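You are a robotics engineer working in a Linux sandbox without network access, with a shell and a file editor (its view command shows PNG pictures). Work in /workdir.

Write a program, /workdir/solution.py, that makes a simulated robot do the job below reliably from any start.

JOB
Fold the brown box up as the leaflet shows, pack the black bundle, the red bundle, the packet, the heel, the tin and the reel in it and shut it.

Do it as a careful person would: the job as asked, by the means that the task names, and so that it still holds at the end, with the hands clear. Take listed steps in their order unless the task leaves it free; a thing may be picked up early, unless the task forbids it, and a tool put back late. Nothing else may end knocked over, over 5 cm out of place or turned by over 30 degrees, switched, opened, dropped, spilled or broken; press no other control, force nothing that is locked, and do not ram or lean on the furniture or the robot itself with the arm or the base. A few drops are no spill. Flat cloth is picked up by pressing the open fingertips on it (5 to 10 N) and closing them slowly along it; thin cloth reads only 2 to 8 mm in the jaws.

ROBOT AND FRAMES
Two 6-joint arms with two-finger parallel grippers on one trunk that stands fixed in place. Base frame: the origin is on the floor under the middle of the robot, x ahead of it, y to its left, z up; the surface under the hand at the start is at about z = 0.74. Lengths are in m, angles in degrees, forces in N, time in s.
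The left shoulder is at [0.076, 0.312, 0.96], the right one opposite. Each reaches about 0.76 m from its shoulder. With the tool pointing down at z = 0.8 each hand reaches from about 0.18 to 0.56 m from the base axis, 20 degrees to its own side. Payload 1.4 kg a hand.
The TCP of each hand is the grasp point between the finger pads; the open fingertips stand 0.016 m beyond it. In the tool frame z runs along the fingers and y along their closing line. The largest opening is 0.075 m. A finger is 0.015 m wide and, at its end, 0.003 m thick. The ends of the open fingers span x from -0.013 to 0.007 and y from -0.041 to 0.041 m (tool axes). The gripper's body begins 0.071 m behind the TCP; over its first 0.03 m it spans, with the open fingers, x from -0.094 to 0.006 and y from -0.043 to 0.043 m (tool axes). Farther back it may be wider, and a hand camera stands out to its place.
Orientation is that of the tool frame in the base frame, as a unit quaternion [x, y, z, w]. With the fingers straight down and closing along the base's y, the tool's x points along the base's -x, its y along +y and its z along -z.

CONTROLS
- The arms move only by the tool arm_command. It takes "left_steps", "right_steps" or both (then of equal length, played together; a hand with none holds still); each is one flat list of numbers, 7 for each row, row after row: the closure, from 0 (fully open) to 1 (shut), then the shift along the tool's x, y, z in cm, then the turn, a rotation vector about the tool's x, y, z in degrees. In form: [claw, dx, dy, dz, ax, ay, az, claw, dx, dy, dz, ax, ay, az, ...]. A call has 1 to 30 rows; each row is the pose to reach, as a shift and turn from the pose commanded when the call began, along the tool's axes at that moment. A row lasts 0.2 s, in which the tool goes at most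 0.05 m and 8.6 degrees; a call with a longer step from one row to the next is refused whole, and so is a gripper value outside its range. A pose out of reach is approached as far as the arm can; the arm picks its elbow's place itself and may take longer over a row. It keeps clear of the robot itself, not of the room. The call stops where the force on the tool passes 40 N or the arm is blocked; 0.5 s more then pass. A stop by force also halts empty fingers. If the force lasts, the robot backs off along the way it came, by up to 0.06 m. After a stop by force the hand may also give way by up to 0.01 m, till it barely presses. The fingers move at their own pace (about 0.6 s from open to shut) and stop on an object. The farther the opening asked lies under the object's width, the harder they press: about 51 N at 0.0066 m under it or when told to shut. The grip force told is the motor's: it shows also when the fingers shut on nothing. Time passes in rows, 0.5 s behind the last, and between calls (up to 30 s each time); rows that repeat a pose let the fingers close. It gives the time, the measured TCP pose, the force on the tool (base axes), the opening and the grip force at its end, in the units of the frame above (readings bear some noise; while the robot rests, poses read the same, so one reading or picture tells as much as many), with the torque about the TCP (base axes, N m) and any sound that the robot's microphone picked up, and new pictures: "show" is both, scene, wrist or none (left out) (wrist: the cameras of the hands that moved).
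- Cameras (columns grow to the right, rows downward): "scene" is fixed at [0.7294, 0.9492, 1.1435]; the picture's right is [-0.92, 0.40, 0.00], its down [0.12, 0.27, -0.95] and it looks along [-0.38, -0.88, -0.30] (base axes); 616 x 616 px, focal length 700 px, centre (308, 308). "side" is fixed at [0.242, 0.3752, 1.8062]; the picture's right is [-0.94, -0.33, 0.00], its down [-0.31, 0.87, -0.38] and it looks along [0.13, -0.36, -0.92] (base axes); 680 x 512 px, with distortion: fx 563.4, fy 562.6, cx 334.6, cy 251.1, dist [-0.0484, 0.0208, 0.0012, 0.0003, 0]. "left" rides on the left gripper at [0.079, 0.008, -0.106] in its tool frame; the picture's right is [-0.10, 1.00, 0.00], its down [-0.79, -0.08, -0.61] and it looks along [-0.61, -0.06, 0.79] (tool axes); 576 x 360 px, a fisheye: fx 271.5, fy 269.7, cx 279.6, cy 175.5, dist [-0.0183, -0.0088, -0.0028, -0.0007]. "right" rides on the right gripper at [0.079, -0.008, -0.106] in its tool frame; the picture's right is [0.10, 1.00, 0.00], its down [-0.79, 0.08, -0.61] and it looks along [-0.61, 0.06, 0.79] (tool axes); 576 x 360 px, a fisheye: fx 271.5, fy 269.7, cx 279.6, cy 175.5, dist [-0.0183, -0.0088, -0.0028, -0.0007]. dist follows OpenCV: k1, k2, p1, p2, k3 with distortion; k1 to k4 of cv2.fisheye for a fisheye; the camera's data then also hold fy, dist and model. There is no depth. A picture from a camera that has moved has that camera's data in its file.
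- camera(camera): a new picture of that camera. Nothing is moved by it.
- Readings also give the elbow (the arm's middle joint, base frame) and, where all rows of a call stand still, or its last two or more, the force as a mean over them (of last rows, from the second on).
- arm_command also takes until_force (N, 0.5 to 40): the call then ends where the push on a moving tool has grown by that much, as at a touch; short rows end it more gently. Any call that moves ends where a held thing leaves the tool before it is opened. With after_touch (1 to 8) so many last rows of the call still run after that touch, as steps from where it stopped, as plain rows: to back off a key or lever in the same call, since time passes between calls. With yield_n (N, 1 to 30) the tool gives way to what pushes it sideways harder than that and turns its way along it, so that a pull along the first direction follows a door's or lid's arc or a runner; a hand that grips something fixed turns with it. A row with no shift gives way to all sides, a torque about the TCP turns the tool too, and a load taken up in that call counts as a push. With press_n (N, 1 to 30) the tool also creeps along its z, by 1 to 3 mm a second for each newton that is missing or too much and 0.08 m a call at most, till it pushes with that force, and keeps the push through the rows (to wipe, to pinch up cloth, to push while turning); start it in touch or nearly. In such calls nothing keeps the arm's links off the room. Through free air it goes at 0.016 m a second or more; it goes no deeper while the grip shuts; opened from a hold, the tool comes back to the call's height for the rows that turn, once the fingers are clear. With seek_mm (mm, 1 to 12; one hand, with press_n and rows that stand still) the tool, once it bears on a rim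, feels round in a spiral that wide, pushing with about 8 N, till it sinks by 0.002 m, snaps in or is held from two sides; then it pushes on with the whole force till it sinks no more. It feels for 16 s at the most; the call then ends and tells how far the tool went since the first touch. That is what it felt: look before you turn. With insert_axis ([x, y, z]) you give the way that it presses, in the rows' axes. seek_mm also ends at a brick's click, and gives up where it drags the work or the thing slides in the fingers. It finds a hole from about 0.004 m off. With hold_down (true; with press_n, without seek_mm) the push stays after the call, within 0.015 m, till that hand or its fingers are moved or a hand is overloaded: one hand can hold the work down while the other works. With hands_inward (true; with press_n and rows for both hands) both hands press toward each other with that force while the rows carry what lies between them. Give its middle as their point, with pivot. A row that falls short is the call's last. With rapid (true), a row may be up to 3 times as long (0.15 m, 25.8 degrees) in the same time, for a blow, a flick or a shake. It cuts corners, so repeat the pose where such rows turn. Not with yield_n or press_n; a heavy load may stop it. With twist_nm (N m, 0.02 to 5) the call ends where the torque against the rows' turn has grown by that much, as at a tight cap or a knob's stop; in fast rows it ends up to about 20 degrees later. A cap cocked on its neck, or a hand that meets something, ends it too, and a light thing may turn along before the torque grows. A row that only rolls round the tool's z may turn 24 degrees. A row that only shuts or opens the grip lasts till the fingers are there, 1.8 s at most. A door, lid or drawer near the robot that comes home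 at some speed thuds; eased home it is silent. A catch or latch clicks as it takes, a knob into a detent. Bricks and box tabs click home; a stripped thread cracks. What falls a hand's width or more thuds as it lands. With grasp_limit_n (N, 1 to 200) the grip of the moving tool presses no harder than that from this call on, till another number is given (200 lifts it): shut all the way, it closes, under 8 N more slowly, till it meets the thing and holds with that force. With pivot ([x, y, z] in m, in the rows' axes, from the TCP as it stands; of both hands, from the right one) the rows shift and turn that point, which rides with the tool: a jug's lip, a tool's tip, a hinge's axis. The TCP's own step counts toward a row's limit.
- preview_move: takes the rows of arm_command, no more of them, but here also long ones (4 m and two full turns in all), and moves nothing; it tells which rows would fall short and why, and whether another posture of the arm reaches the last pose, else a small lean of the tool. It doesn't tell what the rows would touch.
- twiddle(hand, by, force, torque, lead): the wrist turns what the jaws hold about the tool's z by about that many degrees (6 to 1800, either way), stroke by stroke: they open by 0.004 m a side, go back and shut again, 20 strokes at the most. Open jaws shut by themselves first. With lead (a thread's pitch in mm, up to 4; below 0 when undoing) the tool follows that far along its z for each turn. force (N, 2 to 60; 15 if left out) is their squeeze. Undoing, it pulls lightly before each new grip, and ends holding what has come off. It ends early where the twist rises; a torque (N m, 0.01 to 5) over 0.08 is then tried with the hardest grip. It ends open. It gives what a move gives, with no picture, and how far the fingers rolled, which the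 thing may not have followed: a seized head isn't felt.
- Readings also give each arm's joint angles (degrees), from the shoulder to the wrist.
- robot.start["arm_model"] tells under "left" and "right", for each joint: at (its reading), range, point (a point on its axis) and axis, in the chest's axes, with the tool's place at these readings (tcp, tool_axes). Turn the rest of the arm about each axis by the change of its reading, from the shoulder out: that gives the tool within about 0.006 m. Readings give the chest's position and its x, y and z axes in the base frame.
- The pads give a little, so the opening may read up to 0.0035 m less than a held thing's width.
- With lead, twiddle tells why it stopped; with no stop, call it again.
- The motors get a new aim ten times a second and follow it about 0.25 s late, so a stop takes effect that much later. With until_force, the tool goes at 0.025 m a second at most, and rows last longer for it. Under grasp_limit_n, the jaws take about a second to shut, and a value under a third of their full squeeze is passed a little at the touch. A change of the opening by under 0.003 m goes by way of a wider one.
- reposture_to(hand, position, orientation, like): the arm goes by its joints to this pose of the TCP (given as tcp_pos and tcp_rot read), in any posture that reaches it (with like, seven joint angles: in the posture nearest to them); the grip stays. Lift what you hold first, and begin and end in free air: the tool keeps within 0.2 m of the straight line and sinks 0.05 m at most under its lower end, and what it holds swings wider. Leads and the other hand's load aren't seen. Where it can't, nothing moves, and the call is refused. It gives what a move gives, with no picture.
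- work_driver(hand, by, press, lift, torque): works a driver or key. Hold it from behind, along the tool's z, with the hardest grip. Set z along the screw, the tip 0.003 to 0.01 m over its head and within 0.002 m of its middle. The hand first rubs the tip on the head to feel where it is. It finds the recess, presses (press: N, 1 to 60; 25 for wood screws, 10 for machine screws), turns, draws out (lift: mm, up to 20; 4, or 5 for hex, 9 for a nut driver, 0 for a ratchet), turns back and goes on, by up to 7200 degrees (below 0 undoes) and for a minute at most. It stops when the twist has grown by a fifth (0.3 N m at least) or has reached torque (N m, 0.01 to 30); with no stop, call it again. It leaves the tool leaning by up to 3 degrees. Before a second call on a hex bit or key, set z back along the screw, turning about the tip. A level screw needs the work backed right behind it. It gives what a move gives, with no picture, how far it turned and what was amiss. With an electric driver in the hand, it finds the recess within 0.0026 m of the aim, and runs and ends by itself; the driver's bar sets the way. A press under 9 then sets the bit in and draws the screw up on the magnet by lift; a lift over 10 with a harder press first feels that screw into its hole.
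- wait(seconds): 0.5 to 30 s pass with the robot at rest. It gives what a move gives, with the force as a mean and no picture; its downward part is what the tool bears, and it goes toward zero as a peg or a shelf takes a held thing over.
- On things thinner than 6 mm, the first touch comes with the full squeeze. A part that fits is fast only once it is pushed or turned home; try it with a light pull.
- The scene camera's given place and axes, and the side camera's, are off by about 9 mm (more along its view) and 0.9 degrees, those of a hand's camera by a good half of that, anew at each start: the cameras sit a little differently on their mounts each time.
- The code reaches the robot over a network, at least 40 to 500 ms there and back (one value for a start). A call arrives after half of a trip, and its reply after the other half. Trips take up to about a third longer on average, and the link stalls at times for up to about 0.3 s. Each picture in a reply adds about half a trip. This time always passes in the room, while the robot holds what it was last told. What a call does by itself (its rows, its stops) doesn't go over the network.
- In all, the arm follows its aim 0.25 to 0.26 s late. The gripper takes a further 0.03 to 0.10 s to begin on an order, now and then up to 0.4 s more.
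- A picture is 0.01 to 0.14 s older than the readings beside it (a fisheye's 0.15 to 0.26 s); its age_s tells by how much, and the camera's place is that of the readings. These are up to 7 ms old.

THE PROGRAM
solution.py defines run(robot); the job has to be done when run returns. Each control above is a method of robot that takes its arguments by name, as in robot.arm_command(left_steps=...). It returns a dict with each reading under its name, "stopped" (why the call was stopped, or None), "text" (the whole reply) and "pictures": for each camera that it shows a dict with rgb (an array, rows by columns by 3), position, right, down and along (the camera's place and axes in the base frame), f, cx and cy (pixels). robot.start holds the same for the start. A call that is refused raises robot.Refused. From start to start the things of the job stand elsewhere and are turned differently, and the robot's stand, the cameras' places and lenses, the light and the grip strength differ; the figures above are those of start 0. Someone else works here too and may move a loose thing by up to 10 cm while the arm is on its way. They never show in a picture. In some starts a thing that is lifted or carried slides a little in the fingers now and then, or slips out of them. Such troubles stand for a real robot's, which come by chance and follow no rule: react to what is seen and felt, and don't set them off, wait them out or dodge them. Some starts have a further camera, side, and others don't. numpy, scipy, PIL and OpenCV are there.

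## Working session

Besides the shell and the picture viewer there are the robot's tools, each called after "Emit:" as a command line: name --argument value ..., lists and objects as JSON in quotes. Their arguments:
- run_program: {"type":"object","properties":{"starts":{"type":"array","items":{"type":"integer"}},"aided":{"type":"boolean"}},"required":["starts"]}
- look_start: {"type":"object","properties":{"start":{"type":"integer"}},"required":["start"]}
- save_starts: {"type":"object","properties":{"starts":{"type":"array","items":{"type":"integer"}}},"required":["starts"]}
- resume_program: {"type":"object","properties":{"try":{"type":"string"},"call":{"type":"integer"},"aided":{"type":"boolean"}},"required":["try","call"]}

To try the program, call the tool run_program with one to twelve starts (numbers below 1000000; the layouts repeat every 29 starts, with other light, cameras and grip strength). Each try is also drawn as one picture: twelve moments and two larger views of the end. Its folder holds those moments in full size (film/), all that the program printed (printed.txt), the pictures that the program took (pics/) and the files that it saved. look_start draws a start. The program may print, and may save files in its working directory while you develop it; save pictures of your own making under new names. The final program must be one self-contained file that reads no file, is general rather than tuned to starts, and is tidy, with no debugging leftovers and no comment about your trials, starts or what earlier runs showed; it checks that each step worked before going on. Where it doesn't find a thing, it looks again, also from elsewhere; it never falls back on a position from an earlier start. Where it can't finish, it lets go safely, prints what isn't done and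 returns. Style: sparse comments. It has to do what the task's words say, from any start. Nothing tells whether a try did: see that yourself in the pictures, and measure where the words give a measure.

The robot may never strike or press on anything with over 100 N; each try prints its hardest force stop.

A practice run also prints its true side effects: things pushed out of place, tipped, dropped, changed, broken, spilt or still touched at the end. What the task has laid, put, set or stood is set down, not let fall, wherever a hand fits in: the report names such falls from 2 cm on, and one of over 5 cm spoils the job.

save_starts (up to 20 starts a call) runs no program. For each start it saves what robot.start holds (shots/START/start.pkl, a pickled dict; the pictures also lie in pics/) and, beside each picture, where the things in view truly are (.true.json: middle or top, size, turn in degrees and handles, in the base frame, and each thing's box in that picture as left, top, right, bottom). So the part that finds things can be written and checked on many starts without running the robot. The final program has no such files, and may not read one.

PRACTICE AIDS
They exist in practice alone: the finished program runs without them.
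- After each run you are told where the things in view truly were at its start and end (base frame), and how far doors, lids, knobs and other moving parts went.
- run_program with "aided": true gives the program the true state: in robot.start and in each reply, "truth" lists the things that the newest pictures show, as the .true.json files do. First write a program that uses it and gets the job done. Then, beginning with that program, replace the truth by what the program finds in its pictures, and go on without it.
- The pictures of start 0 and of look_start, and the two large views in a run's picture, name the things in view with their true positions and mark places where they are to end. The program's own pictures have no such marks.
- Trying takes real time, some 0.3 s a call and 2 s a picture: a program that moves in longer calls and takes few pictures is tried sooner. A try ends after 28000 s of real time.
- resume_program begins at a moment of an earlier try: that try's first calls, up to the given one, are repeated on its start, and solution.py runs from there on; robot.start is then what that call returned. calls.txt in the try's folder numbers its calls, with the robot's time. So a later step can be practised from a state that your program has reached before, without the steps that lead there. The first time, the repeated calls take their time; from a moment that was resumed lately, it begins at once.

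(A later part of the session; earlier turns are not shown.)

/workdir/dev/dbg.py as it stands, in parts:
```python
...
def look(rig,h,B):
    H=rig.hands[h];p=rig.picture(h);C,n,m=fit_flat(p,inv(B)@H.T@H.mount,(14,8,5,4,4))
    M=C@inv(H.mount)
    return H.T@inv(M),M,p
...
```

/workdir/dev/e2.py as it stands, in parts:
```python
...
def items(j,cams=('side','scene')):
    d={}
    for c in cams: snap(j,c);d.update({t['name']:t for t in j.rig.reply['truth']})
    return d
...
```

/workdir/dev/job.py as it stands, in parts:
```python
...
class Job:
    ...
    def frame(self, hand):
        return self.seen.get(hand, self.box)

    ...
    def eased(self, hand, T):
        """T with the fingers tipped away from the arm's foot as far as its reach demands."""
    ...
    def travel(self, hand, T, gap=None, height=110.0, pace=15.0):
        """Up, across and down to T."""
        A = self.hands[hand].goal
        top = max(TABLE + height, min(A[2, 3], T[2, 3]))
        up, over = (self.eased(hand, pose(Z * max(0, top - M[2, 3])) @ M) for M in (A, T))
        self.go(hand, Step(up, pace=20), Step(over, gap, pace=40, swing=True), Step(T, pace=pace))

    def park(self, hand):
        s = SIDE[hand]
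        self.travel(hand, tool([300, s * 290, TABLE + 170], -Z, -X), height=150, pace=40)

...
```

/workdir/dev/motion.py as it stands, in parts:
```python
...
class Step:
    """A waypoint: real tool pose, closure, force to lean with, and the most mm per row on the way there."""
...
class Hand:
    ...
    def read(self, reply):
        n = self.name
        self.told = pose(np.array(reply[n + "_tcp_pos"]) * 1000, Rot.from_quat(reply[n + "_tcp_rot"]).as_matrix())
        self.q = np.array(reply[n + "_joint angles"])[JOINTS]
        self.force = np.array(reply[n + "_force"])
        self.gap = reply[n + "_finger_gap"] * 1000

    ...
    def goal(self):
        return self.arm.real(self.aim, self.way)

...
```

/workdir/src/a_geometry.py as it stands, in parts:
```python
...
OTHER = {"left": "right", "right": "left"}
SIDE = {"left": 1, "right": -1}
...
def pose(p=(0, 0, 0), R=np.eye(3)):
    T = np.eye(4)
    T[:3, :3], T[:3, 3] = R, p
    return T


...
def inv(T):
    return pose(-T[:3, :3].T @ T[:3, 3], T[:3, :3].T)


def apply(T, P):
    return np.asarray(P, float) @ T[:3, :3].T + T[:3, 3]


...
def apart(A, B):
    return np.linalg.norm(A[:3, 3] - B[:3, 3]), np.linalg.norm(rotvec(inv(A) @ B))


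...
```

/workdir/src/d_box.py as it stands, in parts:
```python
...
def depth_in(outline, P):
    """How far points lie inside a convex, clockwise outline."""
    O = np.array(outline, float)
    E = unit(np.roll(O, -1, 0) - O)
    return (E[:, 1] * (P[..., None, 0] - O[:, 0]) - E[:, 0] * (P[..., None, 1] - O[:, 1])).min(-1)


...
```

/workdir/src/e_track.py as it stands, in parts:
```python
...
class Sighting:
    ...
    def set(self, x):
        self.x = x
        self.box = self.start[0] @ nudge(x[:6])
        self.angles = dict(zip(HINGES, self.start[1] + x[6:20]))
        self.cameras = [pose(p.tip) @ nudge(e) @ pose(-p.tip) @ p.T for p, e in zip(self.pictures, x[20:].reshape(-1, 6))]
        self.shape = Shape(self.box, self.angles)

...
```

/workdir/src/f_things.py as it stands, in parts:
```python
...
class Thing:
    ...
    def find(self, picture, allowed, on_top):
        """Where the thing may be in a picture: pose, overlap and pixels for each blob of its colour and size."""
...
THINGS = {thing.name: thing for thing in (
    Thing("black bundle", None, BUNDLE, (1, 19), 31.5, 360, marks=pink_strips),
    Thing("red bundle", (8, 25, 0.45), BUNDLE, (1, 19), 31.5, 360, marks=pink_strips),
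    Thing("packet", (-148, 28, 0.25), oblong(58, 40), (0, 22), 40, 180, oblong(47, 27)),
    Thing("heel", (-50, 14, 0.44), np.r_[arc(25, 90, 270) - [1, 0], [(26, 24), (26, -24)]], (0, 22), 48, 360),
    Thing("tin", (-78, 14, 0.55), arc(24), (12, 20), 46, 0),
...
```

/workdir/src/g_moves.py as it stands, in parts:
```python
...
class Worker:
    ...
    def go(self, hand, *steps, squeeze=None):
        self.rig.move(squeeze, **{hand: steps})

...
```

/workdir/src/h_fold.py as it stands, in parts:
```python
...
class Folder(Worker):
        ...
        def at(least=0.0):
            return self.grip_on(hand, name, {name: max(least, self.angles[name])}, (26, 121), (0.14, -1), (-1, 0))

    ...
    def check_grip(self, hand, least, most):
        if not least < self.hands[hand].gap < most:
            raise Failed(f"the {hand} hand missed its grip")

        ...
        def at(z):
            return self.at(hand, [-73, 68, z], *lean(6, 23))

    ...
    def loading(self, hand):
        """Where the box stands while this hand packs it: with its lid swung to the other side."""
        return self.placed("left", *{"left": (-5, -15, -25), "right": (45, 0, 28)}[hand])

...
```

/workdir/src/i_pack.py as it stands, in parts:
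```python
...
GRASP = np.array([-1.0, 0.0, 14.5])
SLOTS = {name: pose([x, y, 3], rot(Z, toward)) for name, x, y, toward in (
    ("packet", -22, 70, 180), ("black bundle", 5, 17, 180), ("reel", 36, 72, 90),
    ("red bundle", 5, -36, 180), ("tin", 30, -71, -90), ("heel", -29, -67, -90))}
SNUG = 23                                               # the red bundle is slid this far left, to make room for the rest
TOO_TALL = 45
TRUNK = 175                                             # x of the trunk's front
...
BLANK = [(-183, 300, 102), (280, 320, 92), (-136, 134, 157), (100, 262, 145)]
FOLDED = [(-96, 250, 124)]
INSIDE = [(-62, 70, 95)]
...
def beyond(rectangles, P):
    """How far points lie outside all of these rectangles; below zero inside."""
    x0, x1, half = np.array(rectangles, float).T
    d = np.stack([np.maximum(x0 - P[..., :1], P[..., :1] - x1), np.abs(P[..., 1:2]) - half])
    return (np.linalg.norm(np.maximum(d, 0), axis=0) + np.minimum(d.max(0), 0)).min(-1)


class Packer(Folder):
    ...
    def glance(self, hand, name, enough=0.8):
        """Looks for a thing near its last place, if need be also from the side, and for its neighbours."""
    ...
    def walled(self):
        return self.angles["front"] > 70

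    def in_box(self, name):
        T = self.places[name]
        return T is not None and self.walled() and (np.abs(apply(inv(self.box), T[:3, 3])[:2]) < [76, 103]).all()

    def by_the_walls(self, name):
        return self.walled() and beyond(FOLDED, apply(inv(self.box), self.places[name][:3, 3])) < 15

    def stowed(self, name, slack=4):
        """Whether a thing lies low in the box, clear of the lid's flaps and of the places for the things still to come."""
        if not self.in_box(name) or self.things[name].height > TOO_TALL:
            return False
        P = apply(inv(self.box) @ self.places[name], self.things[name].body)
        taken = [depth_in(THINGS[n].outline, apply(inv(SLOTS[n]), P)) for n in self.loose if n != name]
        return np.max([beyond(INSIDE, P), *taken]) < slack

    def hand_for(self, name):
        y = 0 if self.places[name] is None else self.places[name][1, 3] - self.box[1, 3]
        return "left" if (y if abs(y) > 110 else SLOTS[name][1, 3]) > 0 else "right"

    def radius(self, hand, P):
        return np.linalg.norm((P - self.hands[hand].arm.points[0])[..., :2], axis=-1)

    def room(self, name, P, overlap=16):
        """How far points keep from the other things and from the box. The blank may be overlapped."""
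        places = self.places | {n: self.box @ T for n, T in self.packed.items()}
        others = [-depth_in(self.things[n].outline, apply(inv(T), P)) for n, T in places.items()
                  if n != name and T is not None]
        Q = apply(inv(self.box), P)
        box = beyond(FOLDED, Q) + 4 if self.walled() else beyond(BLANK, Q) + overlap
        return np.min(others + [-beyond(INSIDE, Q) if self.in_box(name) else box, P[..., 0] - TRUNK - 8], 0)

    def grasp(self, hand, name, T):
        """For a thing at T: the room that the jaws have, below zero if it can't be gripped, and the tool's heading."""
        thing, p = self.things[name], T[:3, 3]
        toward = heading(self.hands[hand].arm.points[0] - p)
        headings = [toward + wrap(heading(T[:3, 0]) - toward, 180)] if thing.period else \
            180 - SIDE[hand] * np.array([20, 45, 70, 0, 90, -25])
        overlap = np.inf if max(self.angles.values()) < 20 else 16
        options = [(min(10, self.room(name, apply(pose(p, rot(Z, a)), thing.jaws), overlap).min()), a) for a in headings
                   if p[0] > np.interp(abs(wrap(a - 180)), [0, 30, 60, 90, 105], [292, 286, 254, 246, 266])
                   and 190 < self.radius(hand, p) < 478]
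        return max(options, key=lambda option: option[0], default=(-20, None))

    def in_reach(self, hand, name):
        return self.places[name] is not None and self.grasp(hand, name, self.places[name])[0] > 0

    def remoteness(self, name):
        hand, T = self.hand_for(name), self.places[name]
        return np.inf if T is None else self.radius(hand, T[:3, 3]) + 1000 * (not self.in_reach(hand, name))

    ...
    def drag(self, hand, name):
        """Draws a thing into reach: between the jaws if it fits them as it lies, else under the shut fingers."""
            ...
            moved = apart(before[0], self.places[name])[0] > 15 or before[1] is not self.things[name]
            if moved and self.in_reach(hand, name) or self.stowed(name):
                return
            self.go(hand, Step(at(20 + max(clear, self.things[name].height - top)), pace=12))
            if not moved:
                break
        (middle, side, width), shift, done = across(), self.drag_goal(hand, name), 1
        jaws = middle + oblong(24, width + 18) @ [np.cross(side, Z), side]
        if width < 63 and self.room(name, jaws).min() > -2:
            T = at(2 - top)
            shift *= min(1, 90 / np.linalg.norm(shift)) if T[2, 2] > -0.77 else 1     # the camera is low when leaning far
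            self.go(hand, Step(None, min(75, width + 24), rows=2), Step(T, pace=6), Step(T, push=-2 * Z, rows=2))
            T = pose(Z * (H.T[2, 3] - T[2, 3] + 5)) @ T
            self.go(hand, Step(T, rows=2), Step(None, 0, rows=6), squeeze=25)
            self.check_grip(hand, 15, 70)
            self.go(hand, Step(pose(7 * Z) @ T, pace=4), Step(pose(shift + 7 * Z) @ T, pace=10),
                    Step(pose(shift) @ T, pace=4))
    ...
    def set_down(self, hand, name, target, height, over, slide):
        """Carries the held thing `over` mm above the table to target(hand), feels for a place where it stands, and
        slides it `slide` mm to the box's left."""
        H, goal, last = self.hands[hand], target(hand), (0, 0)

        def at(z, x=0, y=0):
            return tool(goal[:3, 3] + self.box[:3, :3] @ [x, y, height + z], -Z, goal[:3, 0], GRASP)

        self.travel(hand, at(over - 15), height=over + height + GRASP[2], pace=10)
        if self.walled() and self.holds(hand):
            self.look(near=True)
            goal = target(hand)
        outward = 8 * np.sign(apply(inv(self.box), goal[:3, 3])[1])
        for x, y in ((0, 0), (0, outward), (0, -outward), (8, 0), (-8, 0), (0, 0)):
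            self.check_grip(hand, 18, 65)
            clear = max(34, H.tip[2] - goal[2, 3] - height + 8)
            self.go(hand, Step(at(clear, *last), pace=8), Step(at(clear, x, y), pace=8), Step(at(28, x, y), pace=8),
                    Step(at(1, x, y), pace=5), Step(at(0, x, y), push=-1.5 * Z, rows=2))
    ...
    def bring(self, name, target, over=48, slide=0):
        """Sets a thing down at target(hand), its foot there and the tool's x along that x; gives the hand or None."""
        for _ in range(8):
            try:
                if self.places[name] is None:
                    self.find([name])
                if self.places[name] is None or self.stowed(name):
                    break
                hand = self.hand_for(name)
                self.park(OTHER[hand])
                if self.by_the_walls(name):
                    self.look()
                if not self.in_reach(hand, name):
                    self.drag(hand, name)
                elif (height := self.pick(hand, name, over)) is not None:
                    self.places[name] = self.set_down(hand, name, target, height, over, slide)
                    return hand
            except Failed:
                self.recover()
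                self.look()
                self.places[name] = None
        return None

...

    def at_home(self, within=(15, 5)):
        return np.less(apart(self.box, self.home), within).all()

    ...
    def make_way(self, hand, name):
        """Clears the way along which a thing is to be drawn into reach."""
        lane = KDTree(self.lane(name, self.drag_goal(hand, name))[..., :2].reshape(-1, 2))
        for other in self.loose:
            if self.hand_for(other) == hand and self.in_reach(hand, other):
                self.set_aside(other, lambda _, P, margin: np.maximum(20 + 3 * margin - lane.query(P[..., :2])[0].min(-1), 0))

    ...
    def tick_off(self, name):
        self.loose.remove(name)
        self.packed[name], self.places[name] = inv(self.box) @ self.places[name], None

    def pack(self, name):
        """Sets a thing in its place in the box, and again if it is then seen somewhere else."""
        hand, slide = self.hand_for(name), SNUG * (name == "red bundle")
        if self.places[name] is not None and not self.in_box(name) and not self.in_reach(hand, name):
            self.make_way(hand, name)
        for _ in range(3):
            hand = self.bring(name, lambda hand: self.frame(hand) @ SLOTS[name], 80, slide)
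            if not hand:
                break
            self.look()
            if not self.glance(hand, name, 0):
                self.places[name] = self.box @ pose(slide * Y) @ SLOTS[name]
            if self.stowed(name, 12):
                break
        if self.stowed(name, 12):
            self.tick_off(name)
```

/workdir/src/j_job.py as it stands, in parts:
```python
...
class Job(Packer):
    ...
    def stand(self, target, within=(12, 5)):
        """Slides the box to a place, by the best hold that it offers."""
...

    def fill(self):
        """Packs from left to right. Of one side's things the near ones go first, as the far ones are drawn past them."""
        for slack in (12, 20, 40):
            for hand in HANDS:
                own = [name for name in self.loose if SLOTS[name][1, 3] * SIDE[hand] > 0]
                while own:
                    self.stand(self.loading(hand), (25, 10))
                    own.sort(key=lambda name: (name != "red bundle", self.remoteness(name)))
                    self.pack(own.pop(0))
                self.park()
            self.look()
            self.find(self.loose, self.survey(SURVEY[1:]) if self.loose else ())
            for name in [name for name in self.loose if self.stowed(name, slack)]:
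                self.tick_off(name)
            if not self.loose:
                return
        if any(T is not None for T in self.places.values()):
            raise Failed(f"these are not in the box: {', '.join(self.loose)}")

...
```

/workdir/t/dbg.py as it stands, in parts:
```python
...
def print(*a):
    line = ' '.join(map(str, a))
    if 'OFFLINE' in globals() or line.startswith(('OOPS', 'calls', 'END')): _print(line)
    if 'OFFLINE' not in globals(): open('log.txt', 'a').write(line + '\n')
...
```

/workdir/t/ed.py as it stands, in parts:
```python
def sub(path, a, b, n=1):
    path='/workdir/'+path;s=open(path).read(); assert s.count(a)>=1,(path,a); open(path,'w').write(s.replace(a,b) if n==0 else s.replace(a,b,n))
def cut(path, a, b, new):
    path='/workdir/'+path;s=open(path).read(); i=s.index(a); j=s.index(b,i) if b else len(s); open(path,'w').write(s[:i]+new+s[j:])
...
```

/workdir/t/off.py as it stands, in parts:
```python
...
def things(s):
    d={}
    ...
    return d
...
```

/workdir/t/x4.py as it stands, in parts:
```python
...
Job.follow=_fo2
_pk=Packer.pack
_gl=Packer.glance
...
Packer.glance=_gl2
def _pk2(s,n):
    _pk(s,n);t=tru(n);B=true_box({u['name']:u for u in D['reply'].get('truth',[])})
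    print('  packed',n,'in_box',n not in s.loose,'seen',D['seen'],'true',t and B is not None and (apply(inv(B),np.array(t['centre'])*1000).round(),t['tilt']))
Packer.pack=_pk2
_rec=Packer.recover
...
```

```bash
cd /workdir && cp -r src keep/src_103b && cat > /tmp/e1.py <<'EOF'
exec(open('/workdir/t/ed.py').read())
sub(I,"self.places[name][:3, 3])) < 15\n","self.places[name][:3, 3])) < 35\n")
cut(I,'    def stowed(self','    def hand_for','''    def stowed(self, name, slack=4):
        """Whether a thing lies low in the box, clear of the lid's flaps and, if it can be gripped, of the others' slots."""
        if not self.in_box(name) or self.things[name].height > TOO_TALL:
            return False
        P = apply(inv(self.box) @ self.places[name], self.things[name].body)
        to_come = set(self.loose) - {name} if self.in_reach(self.hand_for(name), name) else ()
        return np.max([beyond(INSIDE, P), *(depth_in(THINGS[n].outline, apply(inv(SLOTS[n]), P)) for n in to_come)]) < slack

''')
cut(I,'    def room(self','    def grasp(self','''    def clearance(self, name, P):
        """How far points keep from the other things and from the trunk."""
        places = self.places | {n: self.box @ T for n, T in self.packed.items()}
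        return np.min([P[..., 0] - TRUNK - 8] + [-depth_in(self.things[n].outline, apply(inv(T), P))
                                                 for n, T in places.items() if n != name and T is not None], 0)

    def room(self, name, P, overlap=16):
        """Like clearance, and from the box too. The blank may be overlapped."""
        Q = apply(inv(self.box), P)
        box = beyond(FOLDED, Q) + 4 if self.walled() else beyond(BLANK, Q) + overlap
        return np.minimum(self.clearance(name, P), -beyond(INSIDE, Q) if self.in_box(name) else box)

''')
sub(I,"self.room(name, jaws).min() > -2:","self.room(name, jaws).min() > (6 if clear and not self.in_box(name) else -2):")
sub(I,'''        self.travel(hand, at(over - 15), height=over + height + GRASP[2], pace=10)
''','''        if self.walled() and not self.in_box(name):     # the way in leads squarely across the side wall
            x, y, _ = apply(inv(self.box), goal[:3, 3])
            self.go(hand, Step(self.eased(hand, at(over, -x, 170 * SIDE[hand] - y)), pace=40, swing=True))
            self.check_grip(hand, 18, 65)
        self.travel(hand, at(over - 15), height=over + height + GRASP[2], pace=10)
''')
sub(I,'''        for _ in range(8):
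            try:
                if self.places[name] is None:
                    self.find([name])
                if self.places[name] is None or self.stowed(name):
                    break
                hand = self.hand_for(name)
                self.park(OTHER[hand])
                if self.by_the_walls(name):
                    self.look()
                if not self.in_reach(hand, name):
                    self.drag(hand, name)
''','''        box, close = self.box, False
        for _ in range(8):
            try:
                if self.places[name] is None:
                    self.find([name])
                if self.places[name] is None:
                    break
                if close | (close := self.by_the_walls(name)):
                    self.look()
                if self.stowed(name) or self.shifted(box):
                    break
                hand = self.hand_for(name)
                self.park(OTHER[hand])
                if not self.in_reach(hand, name):
                    self.drag(hand, name)
''')
sub(I,"                if close | (close := self.by_the_walls(name)):\n","                was_close, close = close, self.by_the_walls(name)\n                if close or was_close:\n")
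sub(I,'''    def at_home(self''','''    def shifted(self, box):
        return self.walled() and np.greater(apart(self.box, box), (25, 10)).any()

    def at_home(self''')
cut(I,'    def pack(self',None,'''    def slot(self, hand, name):
        """A thing's place in the box: its own, or the freest one if something has come to lie there."""
        own, thing = SLOTS[name], THINGS[name]
        spots = np.array([own] + [pose([x, y, 3], own[:3, :3]) for x in range(-45, 55, 5) for y in range(-75, 80, 5)])
        P, jaws = (np.array([apply(T, part) for T in spots]) for part in (np.r_[thing.body, thing.body / 2], thing.jaws))
        crowding = -self.clearance(name, apply(self.box, P)).min(1)
        if crowding[0] < 9:
            return own
        taken = [depth_in(THINGS[n].outline, apply(inv(SLOTS[n]), P)).max(1).clip(0) for n in self.loose if n != name]
        barred = np.max([beyond(INSIDE, P).max(1) - 2, beyond(INSIDE, jaws).max(1) - 8,
                         self.radius(hand, apply(self.box, spots[:, :3, 3])) - 465], 0)
        far = np.linalg.norm(spots[:, :3, 3] - own[:3, 3], axis=1)
        return spots[np.argmin(crowding.clip(-3) + 0.25 * sum(taken) + 0.02 * far + 5 * barred.clip(0))]
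''')
sub(J,'''    def fill(self):''','''    def pack(self, side, name):
        """Sets a thing in its place in the box, and again if it is then seen somewhere else."""
        for _ in range(4):
            self.stand(self.loading(side), (25, 10))
            hand, box, slot = self.hand_for(name), self.box, self.slot(side, name)
            slide = SNUG * (slot is SLOTS["red bundle"])
            if self.places[name] is not None and not self.in_box(name) and not self.in_reach(hand, name):
                self.make_way(hand, name)
            if hand := self.bring(name, lambda hand: self.frame(hand) @ slot, 80, slide):
                self.look()
                if not self.glance(hand, name, 0):
                    self.places[name] = self.box @ pose(slide * Y) @ slot
            if self.stowed(name, 12):
                return self.tick_off(name)
            if not hand and not self.shifted(box):
                break

    def fill(self):''')
sub(J,'''                    self.stand(self.loading(hand), (25, 10))
                    own.sort(key=lambda name: (name != "red bundle", self.remoteness(name)))
                    self.pack(own.pop(0))
''','''                    self.stand(self.loading(hand), (25, 10))
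                    own.sort(key=lambda name: (name != "red bundle", self.remoteness(name)))
                    self.pack(hand, own.pop(0))
''')
sub('t/x4.py','_pk=Packer.pack','_pk=Job.pack')
sub('t/x4.py','def _pk2(s,n):\n    _pk(s,n)','def _pk2(s,h,n):\n    _pk(s,h,n)')
sub('t/x4.py','Packer.pack=_pk2','''Job.pack=_pk2
_sl=Packer.slot
def _sl2(s,h,n):
    T=_sl(s,h,n)
    if T is not SLOTS[n]: print('  SLOT',n,T[:2,3])
    return T
Packer.slot=_sl2''')
EOF
python3 /tmp/e1.py && grep -n "def check_grip" -A6 src/h_fold.py; grep -n "def depth_in" -A8 src/a_geometry.py; grep -n "def apply" -A3 src/a_geometry.py; cat t/off.py | head -20
(time python3 t/d3.py "[(355,-30),(362,30)]") 2>&1 | tail -12
```

```text
113:    def check_grip(self, hand, least, most):
114-        if not least < self.hands[hand].gap < most:
115-            raise Failed(f"the {hand} hand missed its grip")
116-
117-    def raise_front(self, hand):
118-        """Lifts the nose of the box for the hand to grip the front strip, and lowers it while the strip is held up."""
119-        other, y = OTHER[hand], 10
83:def apply(T, P):
84-    return np.asarray(P, float) @ T[:3, :3].T + T[:3, 3]
85-
86-
OFFLINE=1
import pickle,json,glob,sys,os
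exec(''.join(open(f).read() for f in sorted(glob.glob(os.environ.get('SRC','/workdir/src')+'/*.py')))+open('/workdir/t/dbg.py').read())
from PIL import Image
from scipy.spatial import cKDTree
def start(s): return pickle.load(open(f'/workdir/shots/{s}/start.pkl','rb'))
ST=start(10);HH={h:Hand(h,ST) for h in HANDS}
def things(s):
    d={}
    for f in glob.glob(f'/workdir/shots/{s}/pics/*.true.json'):
        for t in json.load(open(f))['things']: d[t['name']]=t
    return d
def shots(run):
    d=glob.glob(f'/workdir/runs/{run}')[0];out=[]
    SS=pickle.load(open(d+'/shots.pkl','rb'));F=sorted((f for f in glob.glob(d+'/pics/*.png') if f.endswith(('left.png','right.png'))),key=lambda f:int(f.split('/')[-1].split('_')[0]))
    for s,f in zip(SS,F[-len(SS):]):
        assert s['hand'] in f.split('/')[-1]
        p=Picture(dict(s['data'],rgb=np.array(Image.open(f).convert('RGB'))))
        p.told=p.T;p.__dict__.update({k:v for k,v in s.items() if k not in('told','data')});p.tcp=s['told'];out.append(p)
    return out
FAILED close the lid does not stay shut
355 -30 {'r:shift_box<flap_in': (5, 5)}
FAILED close the lid does not stay shut
362 30 {'r:let_up<ear_in': (5, 3), 'r:raise_front<front_up': (2, 3), 'l:carry<flap_in': (5, 3)}

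real	0m15.864s
user	0m15.691s
sys	0m0.202s
```

```bash
cd /workdir && grep -h "  packed" runs/103_*/log.txt runs/100_*/log.txt runs/094_*/log.txt 2>/dev/null | sed 's/array//; s/[][()]//g; s/ bundle//; s/  */ /g' | awk '{print $2,$4,$6,$7,"|",$10,$11,$12}' | sort | tr -d ',' | awk '{printf "%s; ", $0} END{print ""}' | sed 's/True//g; s/\.//g; s/  */ /g' | cut -c1-3800
```

```text
black False -19 33 | -30 41 39; black False -19 33 | -31 41 39; black False -22 53 | -33 53 40; black False False true | 19 90 ; black 10 13 | 6 14 13; black 10 16 | 6 17 13; black 10 16 | 6 17 13; black 10 16 | 6 17 13; black 10 16 | 8 17 13; black 11 14 | 8 16 13; black 11 15 | 8 16 13; black 11 15 | 9 16 13; black 11 17 | 6 17 13; black 12 13 | 9 16 13; black 13 15 | 9 16 13; black 14 15 | 9 16 13; black 7 16 | 5 15 13; black 7 17 | 5 18 13; black 9 14 | 5 15 13; black 9 16 | 5 18 13; black 9 16 | 6 17 13; black 9 18 | 5 18 13; heel False False true | 11 180 ; heel False False true | 11 180 ; heel -10 -262 | -32 -46 26; heel -15 -76 | -26 -92 28; heel -22 -68 | -26 -71 14; heel -22 -80 | -21 -67 14; heel -23 -65 | -26 -67 14; heel -23 -67 | -28 -69 14; heel -24 -66 | -27 -62 14; heel -26 -64 | -29 -67 14; heel -26 -67 | -29 -66 14; heel -27 -65 | -28 -68 14; heel -27 -66 | -30 -65 14; heel -28 -63 | -28 -72 14; heel -28 -65 | -30 -64 14; heel -28 -68 | -30 -66 14; heel -28 -69 | -29 -71 14; heel -29 -63 | -31 -69 14; heel -29 -65 | -29 -70 14; heel -30 -65 | -32 -70 14; heel -30 -68 | -29 -67 14; heel -30 -70 | -30 -73 14; packet -14 70 | -20 70 14; packet -15 69 | -19 69 14; packet -16 67 | -20 67 14; packet -16 69 | -21 69 14; packet -17 67 | -20 68 14; packet -17 67 | -21 69 14; packet -17 68 | -22 69 14; packet -18 68 | -22 68 14; packet -18 68 | -22 69 14; packet -18 68 | -23 68 14; packet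 -18 70 | -22 70 14; packet -18 72 | -21 71 14; packet -19 68 | -22 68 14; packet -19 70 | -25 68 14; packet -20 69 | -24 70 14; packet -21 68 | -25 70 14; packet -21 70 | -25 70 14; packet -25 69 | -30 69 14; packet -27 69 | -33 69 14; packet 20 66 | 13 66 34; red 10 -16 | 9 -17 13; red 10 -17 | 6 -16 13; red 10 -19 | 7 -20 13; red 11 -14 | 8 -14 13; red 12 -17 | 9 -16 13; red 14 -19 | 9 -18 13; red 14 -34 | 5 -37 46; red 4 -18 | 4 -17 13; red 5 -14 | 4 -14 13; red 6 -13 | 4 -15 13; red 6 -14 | 3 -15 13; red 7 -13 | 5 -16 13; red 7 -16 | 5 -16 13; red 8 -15 | 5 -16 13; red 8 -15 | 5 -17 13; red 8 -18 | 7 -21 13; red 9 -15 | 6 -17 13; red 9 -15 | 7 -16 13; red 9 -16 | 6 -18 13; red 9 -17 | 4 -16 13; reel -70 286 | 37 70 43; reel 32 64 | 30 65 18; reel 32 65 | 31 66 18; reel 32 65 | 31 67 18; reel 33 66 | 32 67 18; reel 34 66 | 32 68 18; reel 34 66 | 34 68 18; reel 34 67 | 32 67 18; reel 34 67 | 32 68 18; reel 35 64 | 32 65 18; reel 35 65 | 34 64 18; reel 36 66 | 35 67 18; reel 36 71 | 35 72 18; reel 37 69 | 34 70 18; reel 38 236 | 37 73 21; reel 38 67 | 34 69 18; reel 39 66 | 35 68 18; reel 40 68 | 37 68 18; reel 40 69 | 37 70 18; reel 45 64 | 44 64 18; tin False 2 -134 | 5 -137 10; tin 24 -67 | 24 -70 13; tin 26 -63 | 25 -66 13; tin 26 -65 | 25 -66 13; tin 26 -65 | 25 -68 13; tin 26 -66 | 25 -66 13; tin 26 -68 | 26 -69 13; tin 27 -68 | 28 -70 13; tin 28 -63 | 28 -64 13; tin 28 -67 | 27 -69 13; tin 28 -68 | 29 -70 13; tin 28 -69 | 28 -69 13; tin 29 -64 | 29 -67 13; tin 29 -66 | 28 -67 13; tin 29 -69 | 27 -71 13; tin 30 -63 | 27 -63 13; tin 30 -68 | 29 -71 13; tin 31 -70 | 30 -71 13; tin 32 -70 | 31 -73 13; tin 33 -71 | 28 -72 13; 
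```

```bash
cd /workdir && sed -i 's/if crowding\[0\] < 9:/if crowding[0] < 8:/' src/i_pack.py && (time python3 t/d4.py "range(0,29,5)") 2>&1 | tail -12; cat src/a_geometry.py src/b_camera.py; sed -n 1,60p src/c_arms.py
```

```text
0 bla>370,290 | B P [reel G141 r184] R tin>400,-240 [red  G91 r30] R T [heel G65 r118] H
5 bla>377,240 hee>307,-220 | B [reel G28 r56] R [pack G146 r168] P R H [tin G114 r109] T
10 | B P [reel G55 r151] R R [tin G80 r62] T [heel G170 r109] H
15 red>300,-248 | R B [pack G156 r156] P R [tin G26 r90] T [heel G147 r150] H
20 [blac F61 r20] bla>270,198 ree>510,191 pac>430,240 | B P R tin>300,-262 [red  F141 r25] R T H
25 [blac F44 r28] bla>270,219 ree>520,247 pac>450,184 | B P R R H [tin G34 r36] T

real	0m22.422s
user	0m21.739s
sys	0m0.602s
"""Folds the flat card blank into a box, packs six things in it and shuts it.

Lengths are in mm, angles in degrees, forces in N. The box frame has its origin under the middle of the bottom,
x toward the lid and y to the left. Moves are written for the left hand and mirrored for the right one.
"""
import re
import time
from contextlib import suppress
from copy import copy

import cv2
import numpy as np
from scipy.spatial import KDTree
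from scipy.spatial.transform import Rotation

X, Y, Z = np.eye(3)
HANDS = ("left", "right")
OTHER = {"left": "right", "right": "left"}
SIDE = {"left": 1, "right": -1}
MIRROR = {"left": np.array([1, 1, 1]), "right": np.array([1, -1, 1])}
TABLE = 740.0
TIP = np.array([3.0, 0.0, 14.5])                        # shut fingertips in the tool frame


class Failed(Exception):
    pass


class Stopped(Failed):
    pass


# ---- geometry

def unit(v):
    v = np.asarray(v, float)
    return v / (np.linalg.norm(v, axis=-1, keepdims=True) + 1e-12)


def turned(vector):
    return cv2.Rodrigues(np.radians(np.asarray(vector, float)))[0]


def rot(axis, deg):
    return turned(unit(axis) * deg)


def rotvec(R):
    return np.degrees(Rotation.from_matrix(R[:3, :3]).as_rotvec())


def pose(p=(0, 0, 0), R=np.eye(3)):
    T = np.eye(4)
    T[:3, :3], T[:3, 3] = R, p
    return T


def nudge(x):
    return pose(x[:3], turned(x[3:6]))


def about(point, axis, deg):
    R = rot(axis, deg)
    return pose(point - R @ point, R)


def on_table(x, y, yaw=0.0):
    return pose([x, y, TABLE], rot(Z, yaw))


def heading(v):
    return np.degrees(np.arctan2(v[1], v[0]))


def flat(T):
    return on_table(T[0, 3], T[1, 3], heading(T[:3, 0]))


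def inv(T):
    return pose(-T[:3, :3].T @ T[:3, 3], T[:3, :3].T)


def apply(T, P):
    return np.asarray(P, float) @ T[:3, :3].T + T[:3, 3]


def blend(A, B, t):
    return pose(A[:3, 3] * (1 - t) + B[:3, 3] * t, A[:3, :3] @ turned(rotvec(inv(A) @ B) * t))


def apart(A, B):
    return np.linalg.norm(A[:3, 3] - B[:3, 3]), np.linalg.norm(rotvec(inv(A) @ B))


def wrap(a, period=360):
    return (a + period / 2) % period - period / 2


def between(keys, count):
    """The rows after the first of a table, with `count` even steps from each row to the next."""
    keys = np.array(keys, float)
    return np.concatenate([np.linspace(a, b, count + 1)[1:] for a, b in zip(keys[:-1], keys[1:])])


def robust_step(residual, x, sigma, scale):
    """One Gauss-Newton step on Cauchy-weighted residuals with a zero-mean prior on x."""
    r = residual(x)
    J = np.array([(residual(x + e * 1e-3) - r) / 1e-3 for e in np.eye(len(x))]).T
    w = 1 / (scale ** 2 + r ** 2)
    return x - np.linalg.solve(J.T @ (J * w[:, None]) + np.diag(1 / sigma ** 2), J.T @ (w * r) + x / sigma ** 2)


def tool(tip, z, x, at=TIP):
    """The tool pose that has its point `at` on `tip`, its fingers along z and its flat side toward x."""
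    z = unit(z)
    y = unit(np.cross(z, x))
    R = np.array([np.cross(y, z), y, z]).T
    return pose(np.asarray(tip, float) - R @ at, R)


def lean(forward=0.0, inward=0.0, toward=180.0):
    """Directions of the fingers, tipped away from the robot and toward the middle, and of their flat side."""
    return rot(X, -inward) @ rot(Y, -forward) @ -Z, rot(Z, toward) @ X


def leans(*keys):
    """A lean for each fold angle, from rows of: angle, forward, inward, toward."""
    K = np.array(keys, float)
    return lambda a: lean(*(np.interp(a, K[:, 0], K[:, i]) for i in (1, 2, 3)))


# ---- hand cameras

class Picture:
    def __init__(self, data):
        self.rgb = data["rgb"]
        self.f = np.array([data["f"], data.get("fy", data["f"])])
        self.c = np.array([data["cx"], data["cy"]])
        self.k = np.asarray(data["dist"], float)
        axes = np.array([data["right"], data["down"], data["along"]]).T
        self.T = pose(np.asarray(data["position"]) * 1000, Rotation.from_matrix(axes).as_matrix())

    def project(self, P, T=None):
        v = apply(inv(self.T if T is None else T), P)
        r = np.linalg.norm(v[..., :2], axis=-1, keepdims=True) + 1e-9
        t = np.minimum(np.arctan2(r, v[..., 2:]), 1.45)
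        return v[..., :2] / r * t * np.polyval([*self.k[::-1], 1], t * t) * self.f + self.c

    def rays(self, px):
        seen = (np.asarray(px, float) - self.c) / self.f
        t = d = np.linalg.norm(seen, axis=-1, keepdims=True) + 1e-9
        for _ in range(6):
            t = d / np.polyval([*self.k[::-1], 1], np.minimum(t, 1.45) ** 2)
        return np.concatenate([seen / d * np.sin(t), np.cos(t)], -1) @ self.T[:3, :3].T

    def on_level(self, px, z):
        rays = self.rays(px)
        return self.T[:3, 3] + rays * (z - self.T[2, 3]) / np.minimum(rays[..., 2:], -0.02)

    def inside(self, px, rim=3):
        h, w = self.rgb.shape[:2]
        ok = (px[..., 0] > rim) & (px[..., 0] < w - 1 - rim) & (px[..., 1] > rim) & (px[..., 1] < h - 1 - rim)
        return ok & (np.linalg.norm((px - self.c) / self.f, axis=-1) < 1.03)

    def develop(self, white, mount):
        """Adds the white-balanced colour, the brightness, how card-like each pixel is and where the gripper isn't."""
        tint, self.light = colours(self.rgb)
        tint = (tint - white).astype(np.float32)
        self.hue, self.saturation = np.degrees(np.arctan2(tint[..., 1], tint[..., 0])), np.linalg.norm(tint, axis=-1)
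        brown, stray = tint @ CARD / (CARD @ CARD), np.abs(tint @ unit(CARD[::-1] * [1, -1]))
        self.card = (ramp(brown, 0.2, 0.9) * ramp(brown, 2.1, 1.7) * ramp(stray, 0.13, 0.07)).astype(np.float32)
        hidden = np.zeros(self.light.shape, np.uint8)
        for s in (1, -1):
            for part in zip(FINGER_SHADOW[:-1], FINGER_SHADOW[1:]):
                P = [(x, s * (self.gap / 2 + y), z) for z, back, half in part for x, y in ((7, 0), (7, half), (back, 0))]
                cv2.fillConvexPoly(hidden, cv2.convexHull(np.int32(self.project(P, mount))), 1)
        cv2.fillPoly(hidden, [np.int32(self.project(BODY_SHADOW, mount))], 1)
        rows, columns = np.indices(hidden.shape)
        self.free = (self.inside(np.stack([columns, rows], -1)) & (cv2.dilate(hidden, np.ones((7, 7))) == 0)
                     ).astype(np.float32)


CARD = np.array([0.175, -0.23])                         # tint: logs of red and of blue over green
FINGER_SHADOW = [(15, -3, 3), (0, -16, 5.5), (-20, -28, 10.5), (-50, -60, 23), (-62, -90, 25)]
BODY_SHADOW = [(7, y, -62) for y in range(-54, 55, 18)] + [(7, 54, -140), (7, 0, -140), (7, -54, -140)]


def ramp(v, zero, one):
    return np.clip((v - zero) / (one - zero), 0, 1)


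def colours(rgb):
    logs = np.log(cv2.GaussianBlur(rgb.astype(np.float32), (0, 0), 0.6) + 3)
    return logs[..., ::2] - logs[..., 1:2], logs[..., 1]


def find_white(pictures):
    """A camera's colour cast: the tint that is common both as the light table and, shifted, as the card."""
    tint, light = (np.concatenate([part[:230:2, ::2].reshape(115 * part.shape[1] // 2, -1) for part in parts])
                   for parts in zip(*(colours(p.rgb) for p in pictures)))
    bins = np.arange(-0.405, 0.41, 0.01)
    table, card = (cv2.GaussianBlur(np.histogram2d(*t.T, bins=bins)[0], (0, 0), 1.5)
                   for t in (tint[light[:, 0] > np.log(100)], tint[light[:, 0] > np.log(60)] - CARD))
    return bins[list(np.unravel_index(np.argmax(table * card), table.shape))] + 0.005


def sample(image, px):
    grid = px.reshape(len(px), -1, 2).astype(np.float32)
    return cv2.remap(image, grid, None, cv2.INTER_LINEAR).reshape(px.shape[:-1] + image.shape[2:])


def peak(score):
    """Sub-sample place and height of the maximum of each row."""
    rows = np.arange(len(score))
    k = np.clip(score.argmax(1), 1, score.shape[1] - 2)
    a, b, c = score[rows, k - 1], score[rows, k], score[rows, k + 1]
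    return k + np.clip(0.5 * (a - c) / np.minimum(a - 2 * b + c, -1e-6), -1, 1), b


FINGER_OUTER = [(7, 40.6, 12), (7, 42.8, 0), (7, 44.9, -12), (7, 48.0, -20), (7, 60.6, -50)]
FINGER_INNER = [(5.5, 37.5, 14), (-3.1, 37.5, 14.1), (-8, 37.5, 9.5), (-17.4, 37.5, -1.6), (-30.5, 37.5, -22.5)]


def fit_mount(pictures, mount):
    """Where the hand camera sits on the tool, from the outline of the open fingers."""
    P, D, side = [], [], []
    for line, out in ((FINGER_OUTER, 1), (FINGER_INNER, -1)):
        for a, b in zip(np.array(line[:-1], float), np.array(line[1:], float)):
            for t in np.arange(0, 1, 1.5 / np.linalg.norm(b - a)):
                for hand in HANDS:
                    P.append((a + t * (b - a)) * MIRROR[hand])
                    D.append(unit(b - a) * MIRROR[hand])
                    side.append(SIDE[hand] * out)
    P, D, side, pic = np.array(P), np.array(D), np.array(side), pictures[0]
    grey = np.mean([p.rgb.max(-1) for p in pictures], 0).astype(np.float32)
    coarse = np.log(cv2.GaussianBlur(grey, (0, 0), 0.6) + 20)
    x, sigma = np.zeros(6), np.array([5, 5, 5, 0.4, 0.4, 0.4])
    for reach in (30, 16, 8, 4, 3):
        px = pic.project(P, mount @ nudge(x))
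        along = unit(pic.project(P + 0.1 * D, mount @ nudge(x)) - px)
        normal = np.c_[along[:, 1], -along[:, 0]] * side[:, None]
        steps = np.arange(-reach - 1, reach + 1.1, 0.5)
        line = sample(coarse if reach > 4 else grey, px[:, None] + normal[:, None] * steps[:, None])
        found = px + normal * (peak(line[:, 4:] - line[:, :-4])[0] / 2 - reach)[:, None]
        for _ in range(5):
            x = robust_step(lambda v: ((pic.project(P, mount @ nudge(v)) - found) * normal).sum(1), x, sigma,
                            max(0.7, reach / 5))
    return mount @ nudge(x)


# ---- arms

JOINTS = [0, 1, 3, 4, 5, 6]
STICK = np.array([0.15, 1.2, 0.8, 0.82, 0.85, 0.9])     # joint friction as an angle
SAG = np.array([0.0, 0.3, 0.2, 0.0, 0.0, 0.0])
GAIN = np.radians([80, 80, 80, 10, 10, 10])             # joint stiffness, N m per degree
PLAY = np.array([-0.15, 0.0, 0.1, -0.4, -0.55, -0.85])  # backlash


class Arm:
    """Kinematics of one arm, and a fitted model of how the real tool differs from its readings."""
    SIGMA = np.r_[[2.5] * 6, [3.0] * 3, [0.7] * 3, [2.0] * 3, [0.6] * 6, [0.25] * 6]

    def __init__(self, model, chest):
        self.at = np.array(model["at"])[JOINTS]
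        self.low, self.high = np.array(model["range"])[JOINTS].T
        self.low[2] = 18
        self.points = (np.array(model["point"])[JOINTS] + chest) * 1000
        self.axes = unit(np.array(model["axis"])[JOINTS])
        self.home = pose((np.array(model["tcp"]) + chest) * 1000,
                         Rotation.from_matrix(np.array(model["tool_axes"]).T).as_matrix())
        self.K = np.array([np.cross(np.eye(3), a) for a in self.axes])
        self.set_error(np.zeros(len(self.SIGMA)))

    def set_error(self, e):
        self.error = e
        self.foot = pose(self.points[0]) @ nudge(e[6:12]) @ pose(-self.points[0])
        self.end = pose(e[12:15])

    def chain(self, q):
        a = np.radians(q - self.at)[:, None, None]
        turns = np.eye(3) + np.sin(a) * self.K + (1 - np.cos(a)) * (self.K @ self.K)
        R, p, points, axes = np.eye(3), np.zeros(3), np.empty((6, 3)), np.empty((6, 3))
        for i in range(6):
            points[i], axes[i] = R @ self.points[i] + p, R @ self.axes[i]
            R = R @ turns[i]
            p = points[i] - R @ self.points[i]
        return pose(p, R) @ self.home, points, axes

    def fk(self, q):
        return self.chain(q)[0]

    def jacobian(self, q):
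        T, points, axes = self.chain(q)
        return T, np.vstack([np.cross(axes, T[:3, 3] - points).T, axes.T])

    def ik(self, T, q=None):
        if q is None:
            q = np.array([heading(T[:3, 3] - self.points[0]) * self.axes[0][2], 40, 80, 40, 90, 0])
        for _ in range(25):
            M, J = self.jacobian(q)
            miss = np.r_[T[:3, 3] - M[:3, 3], cv2.Rodrigues(T[:3, :3] @ M[:3, :3].T)[0].ravel() * 200]
            if np.abs(miss).max() < 0.02:
                return np.r_[q[:5], wrap(q[5])], True
            J[3:] *= 200
            step = np.degrees(np.linalg.solve(J.T @ J + 10 * np.eye(6), J.T @ miss))
            q = q + step * min(1, 25 / np.abs(step).max())
            q[2] = max(q[2], 2)
```

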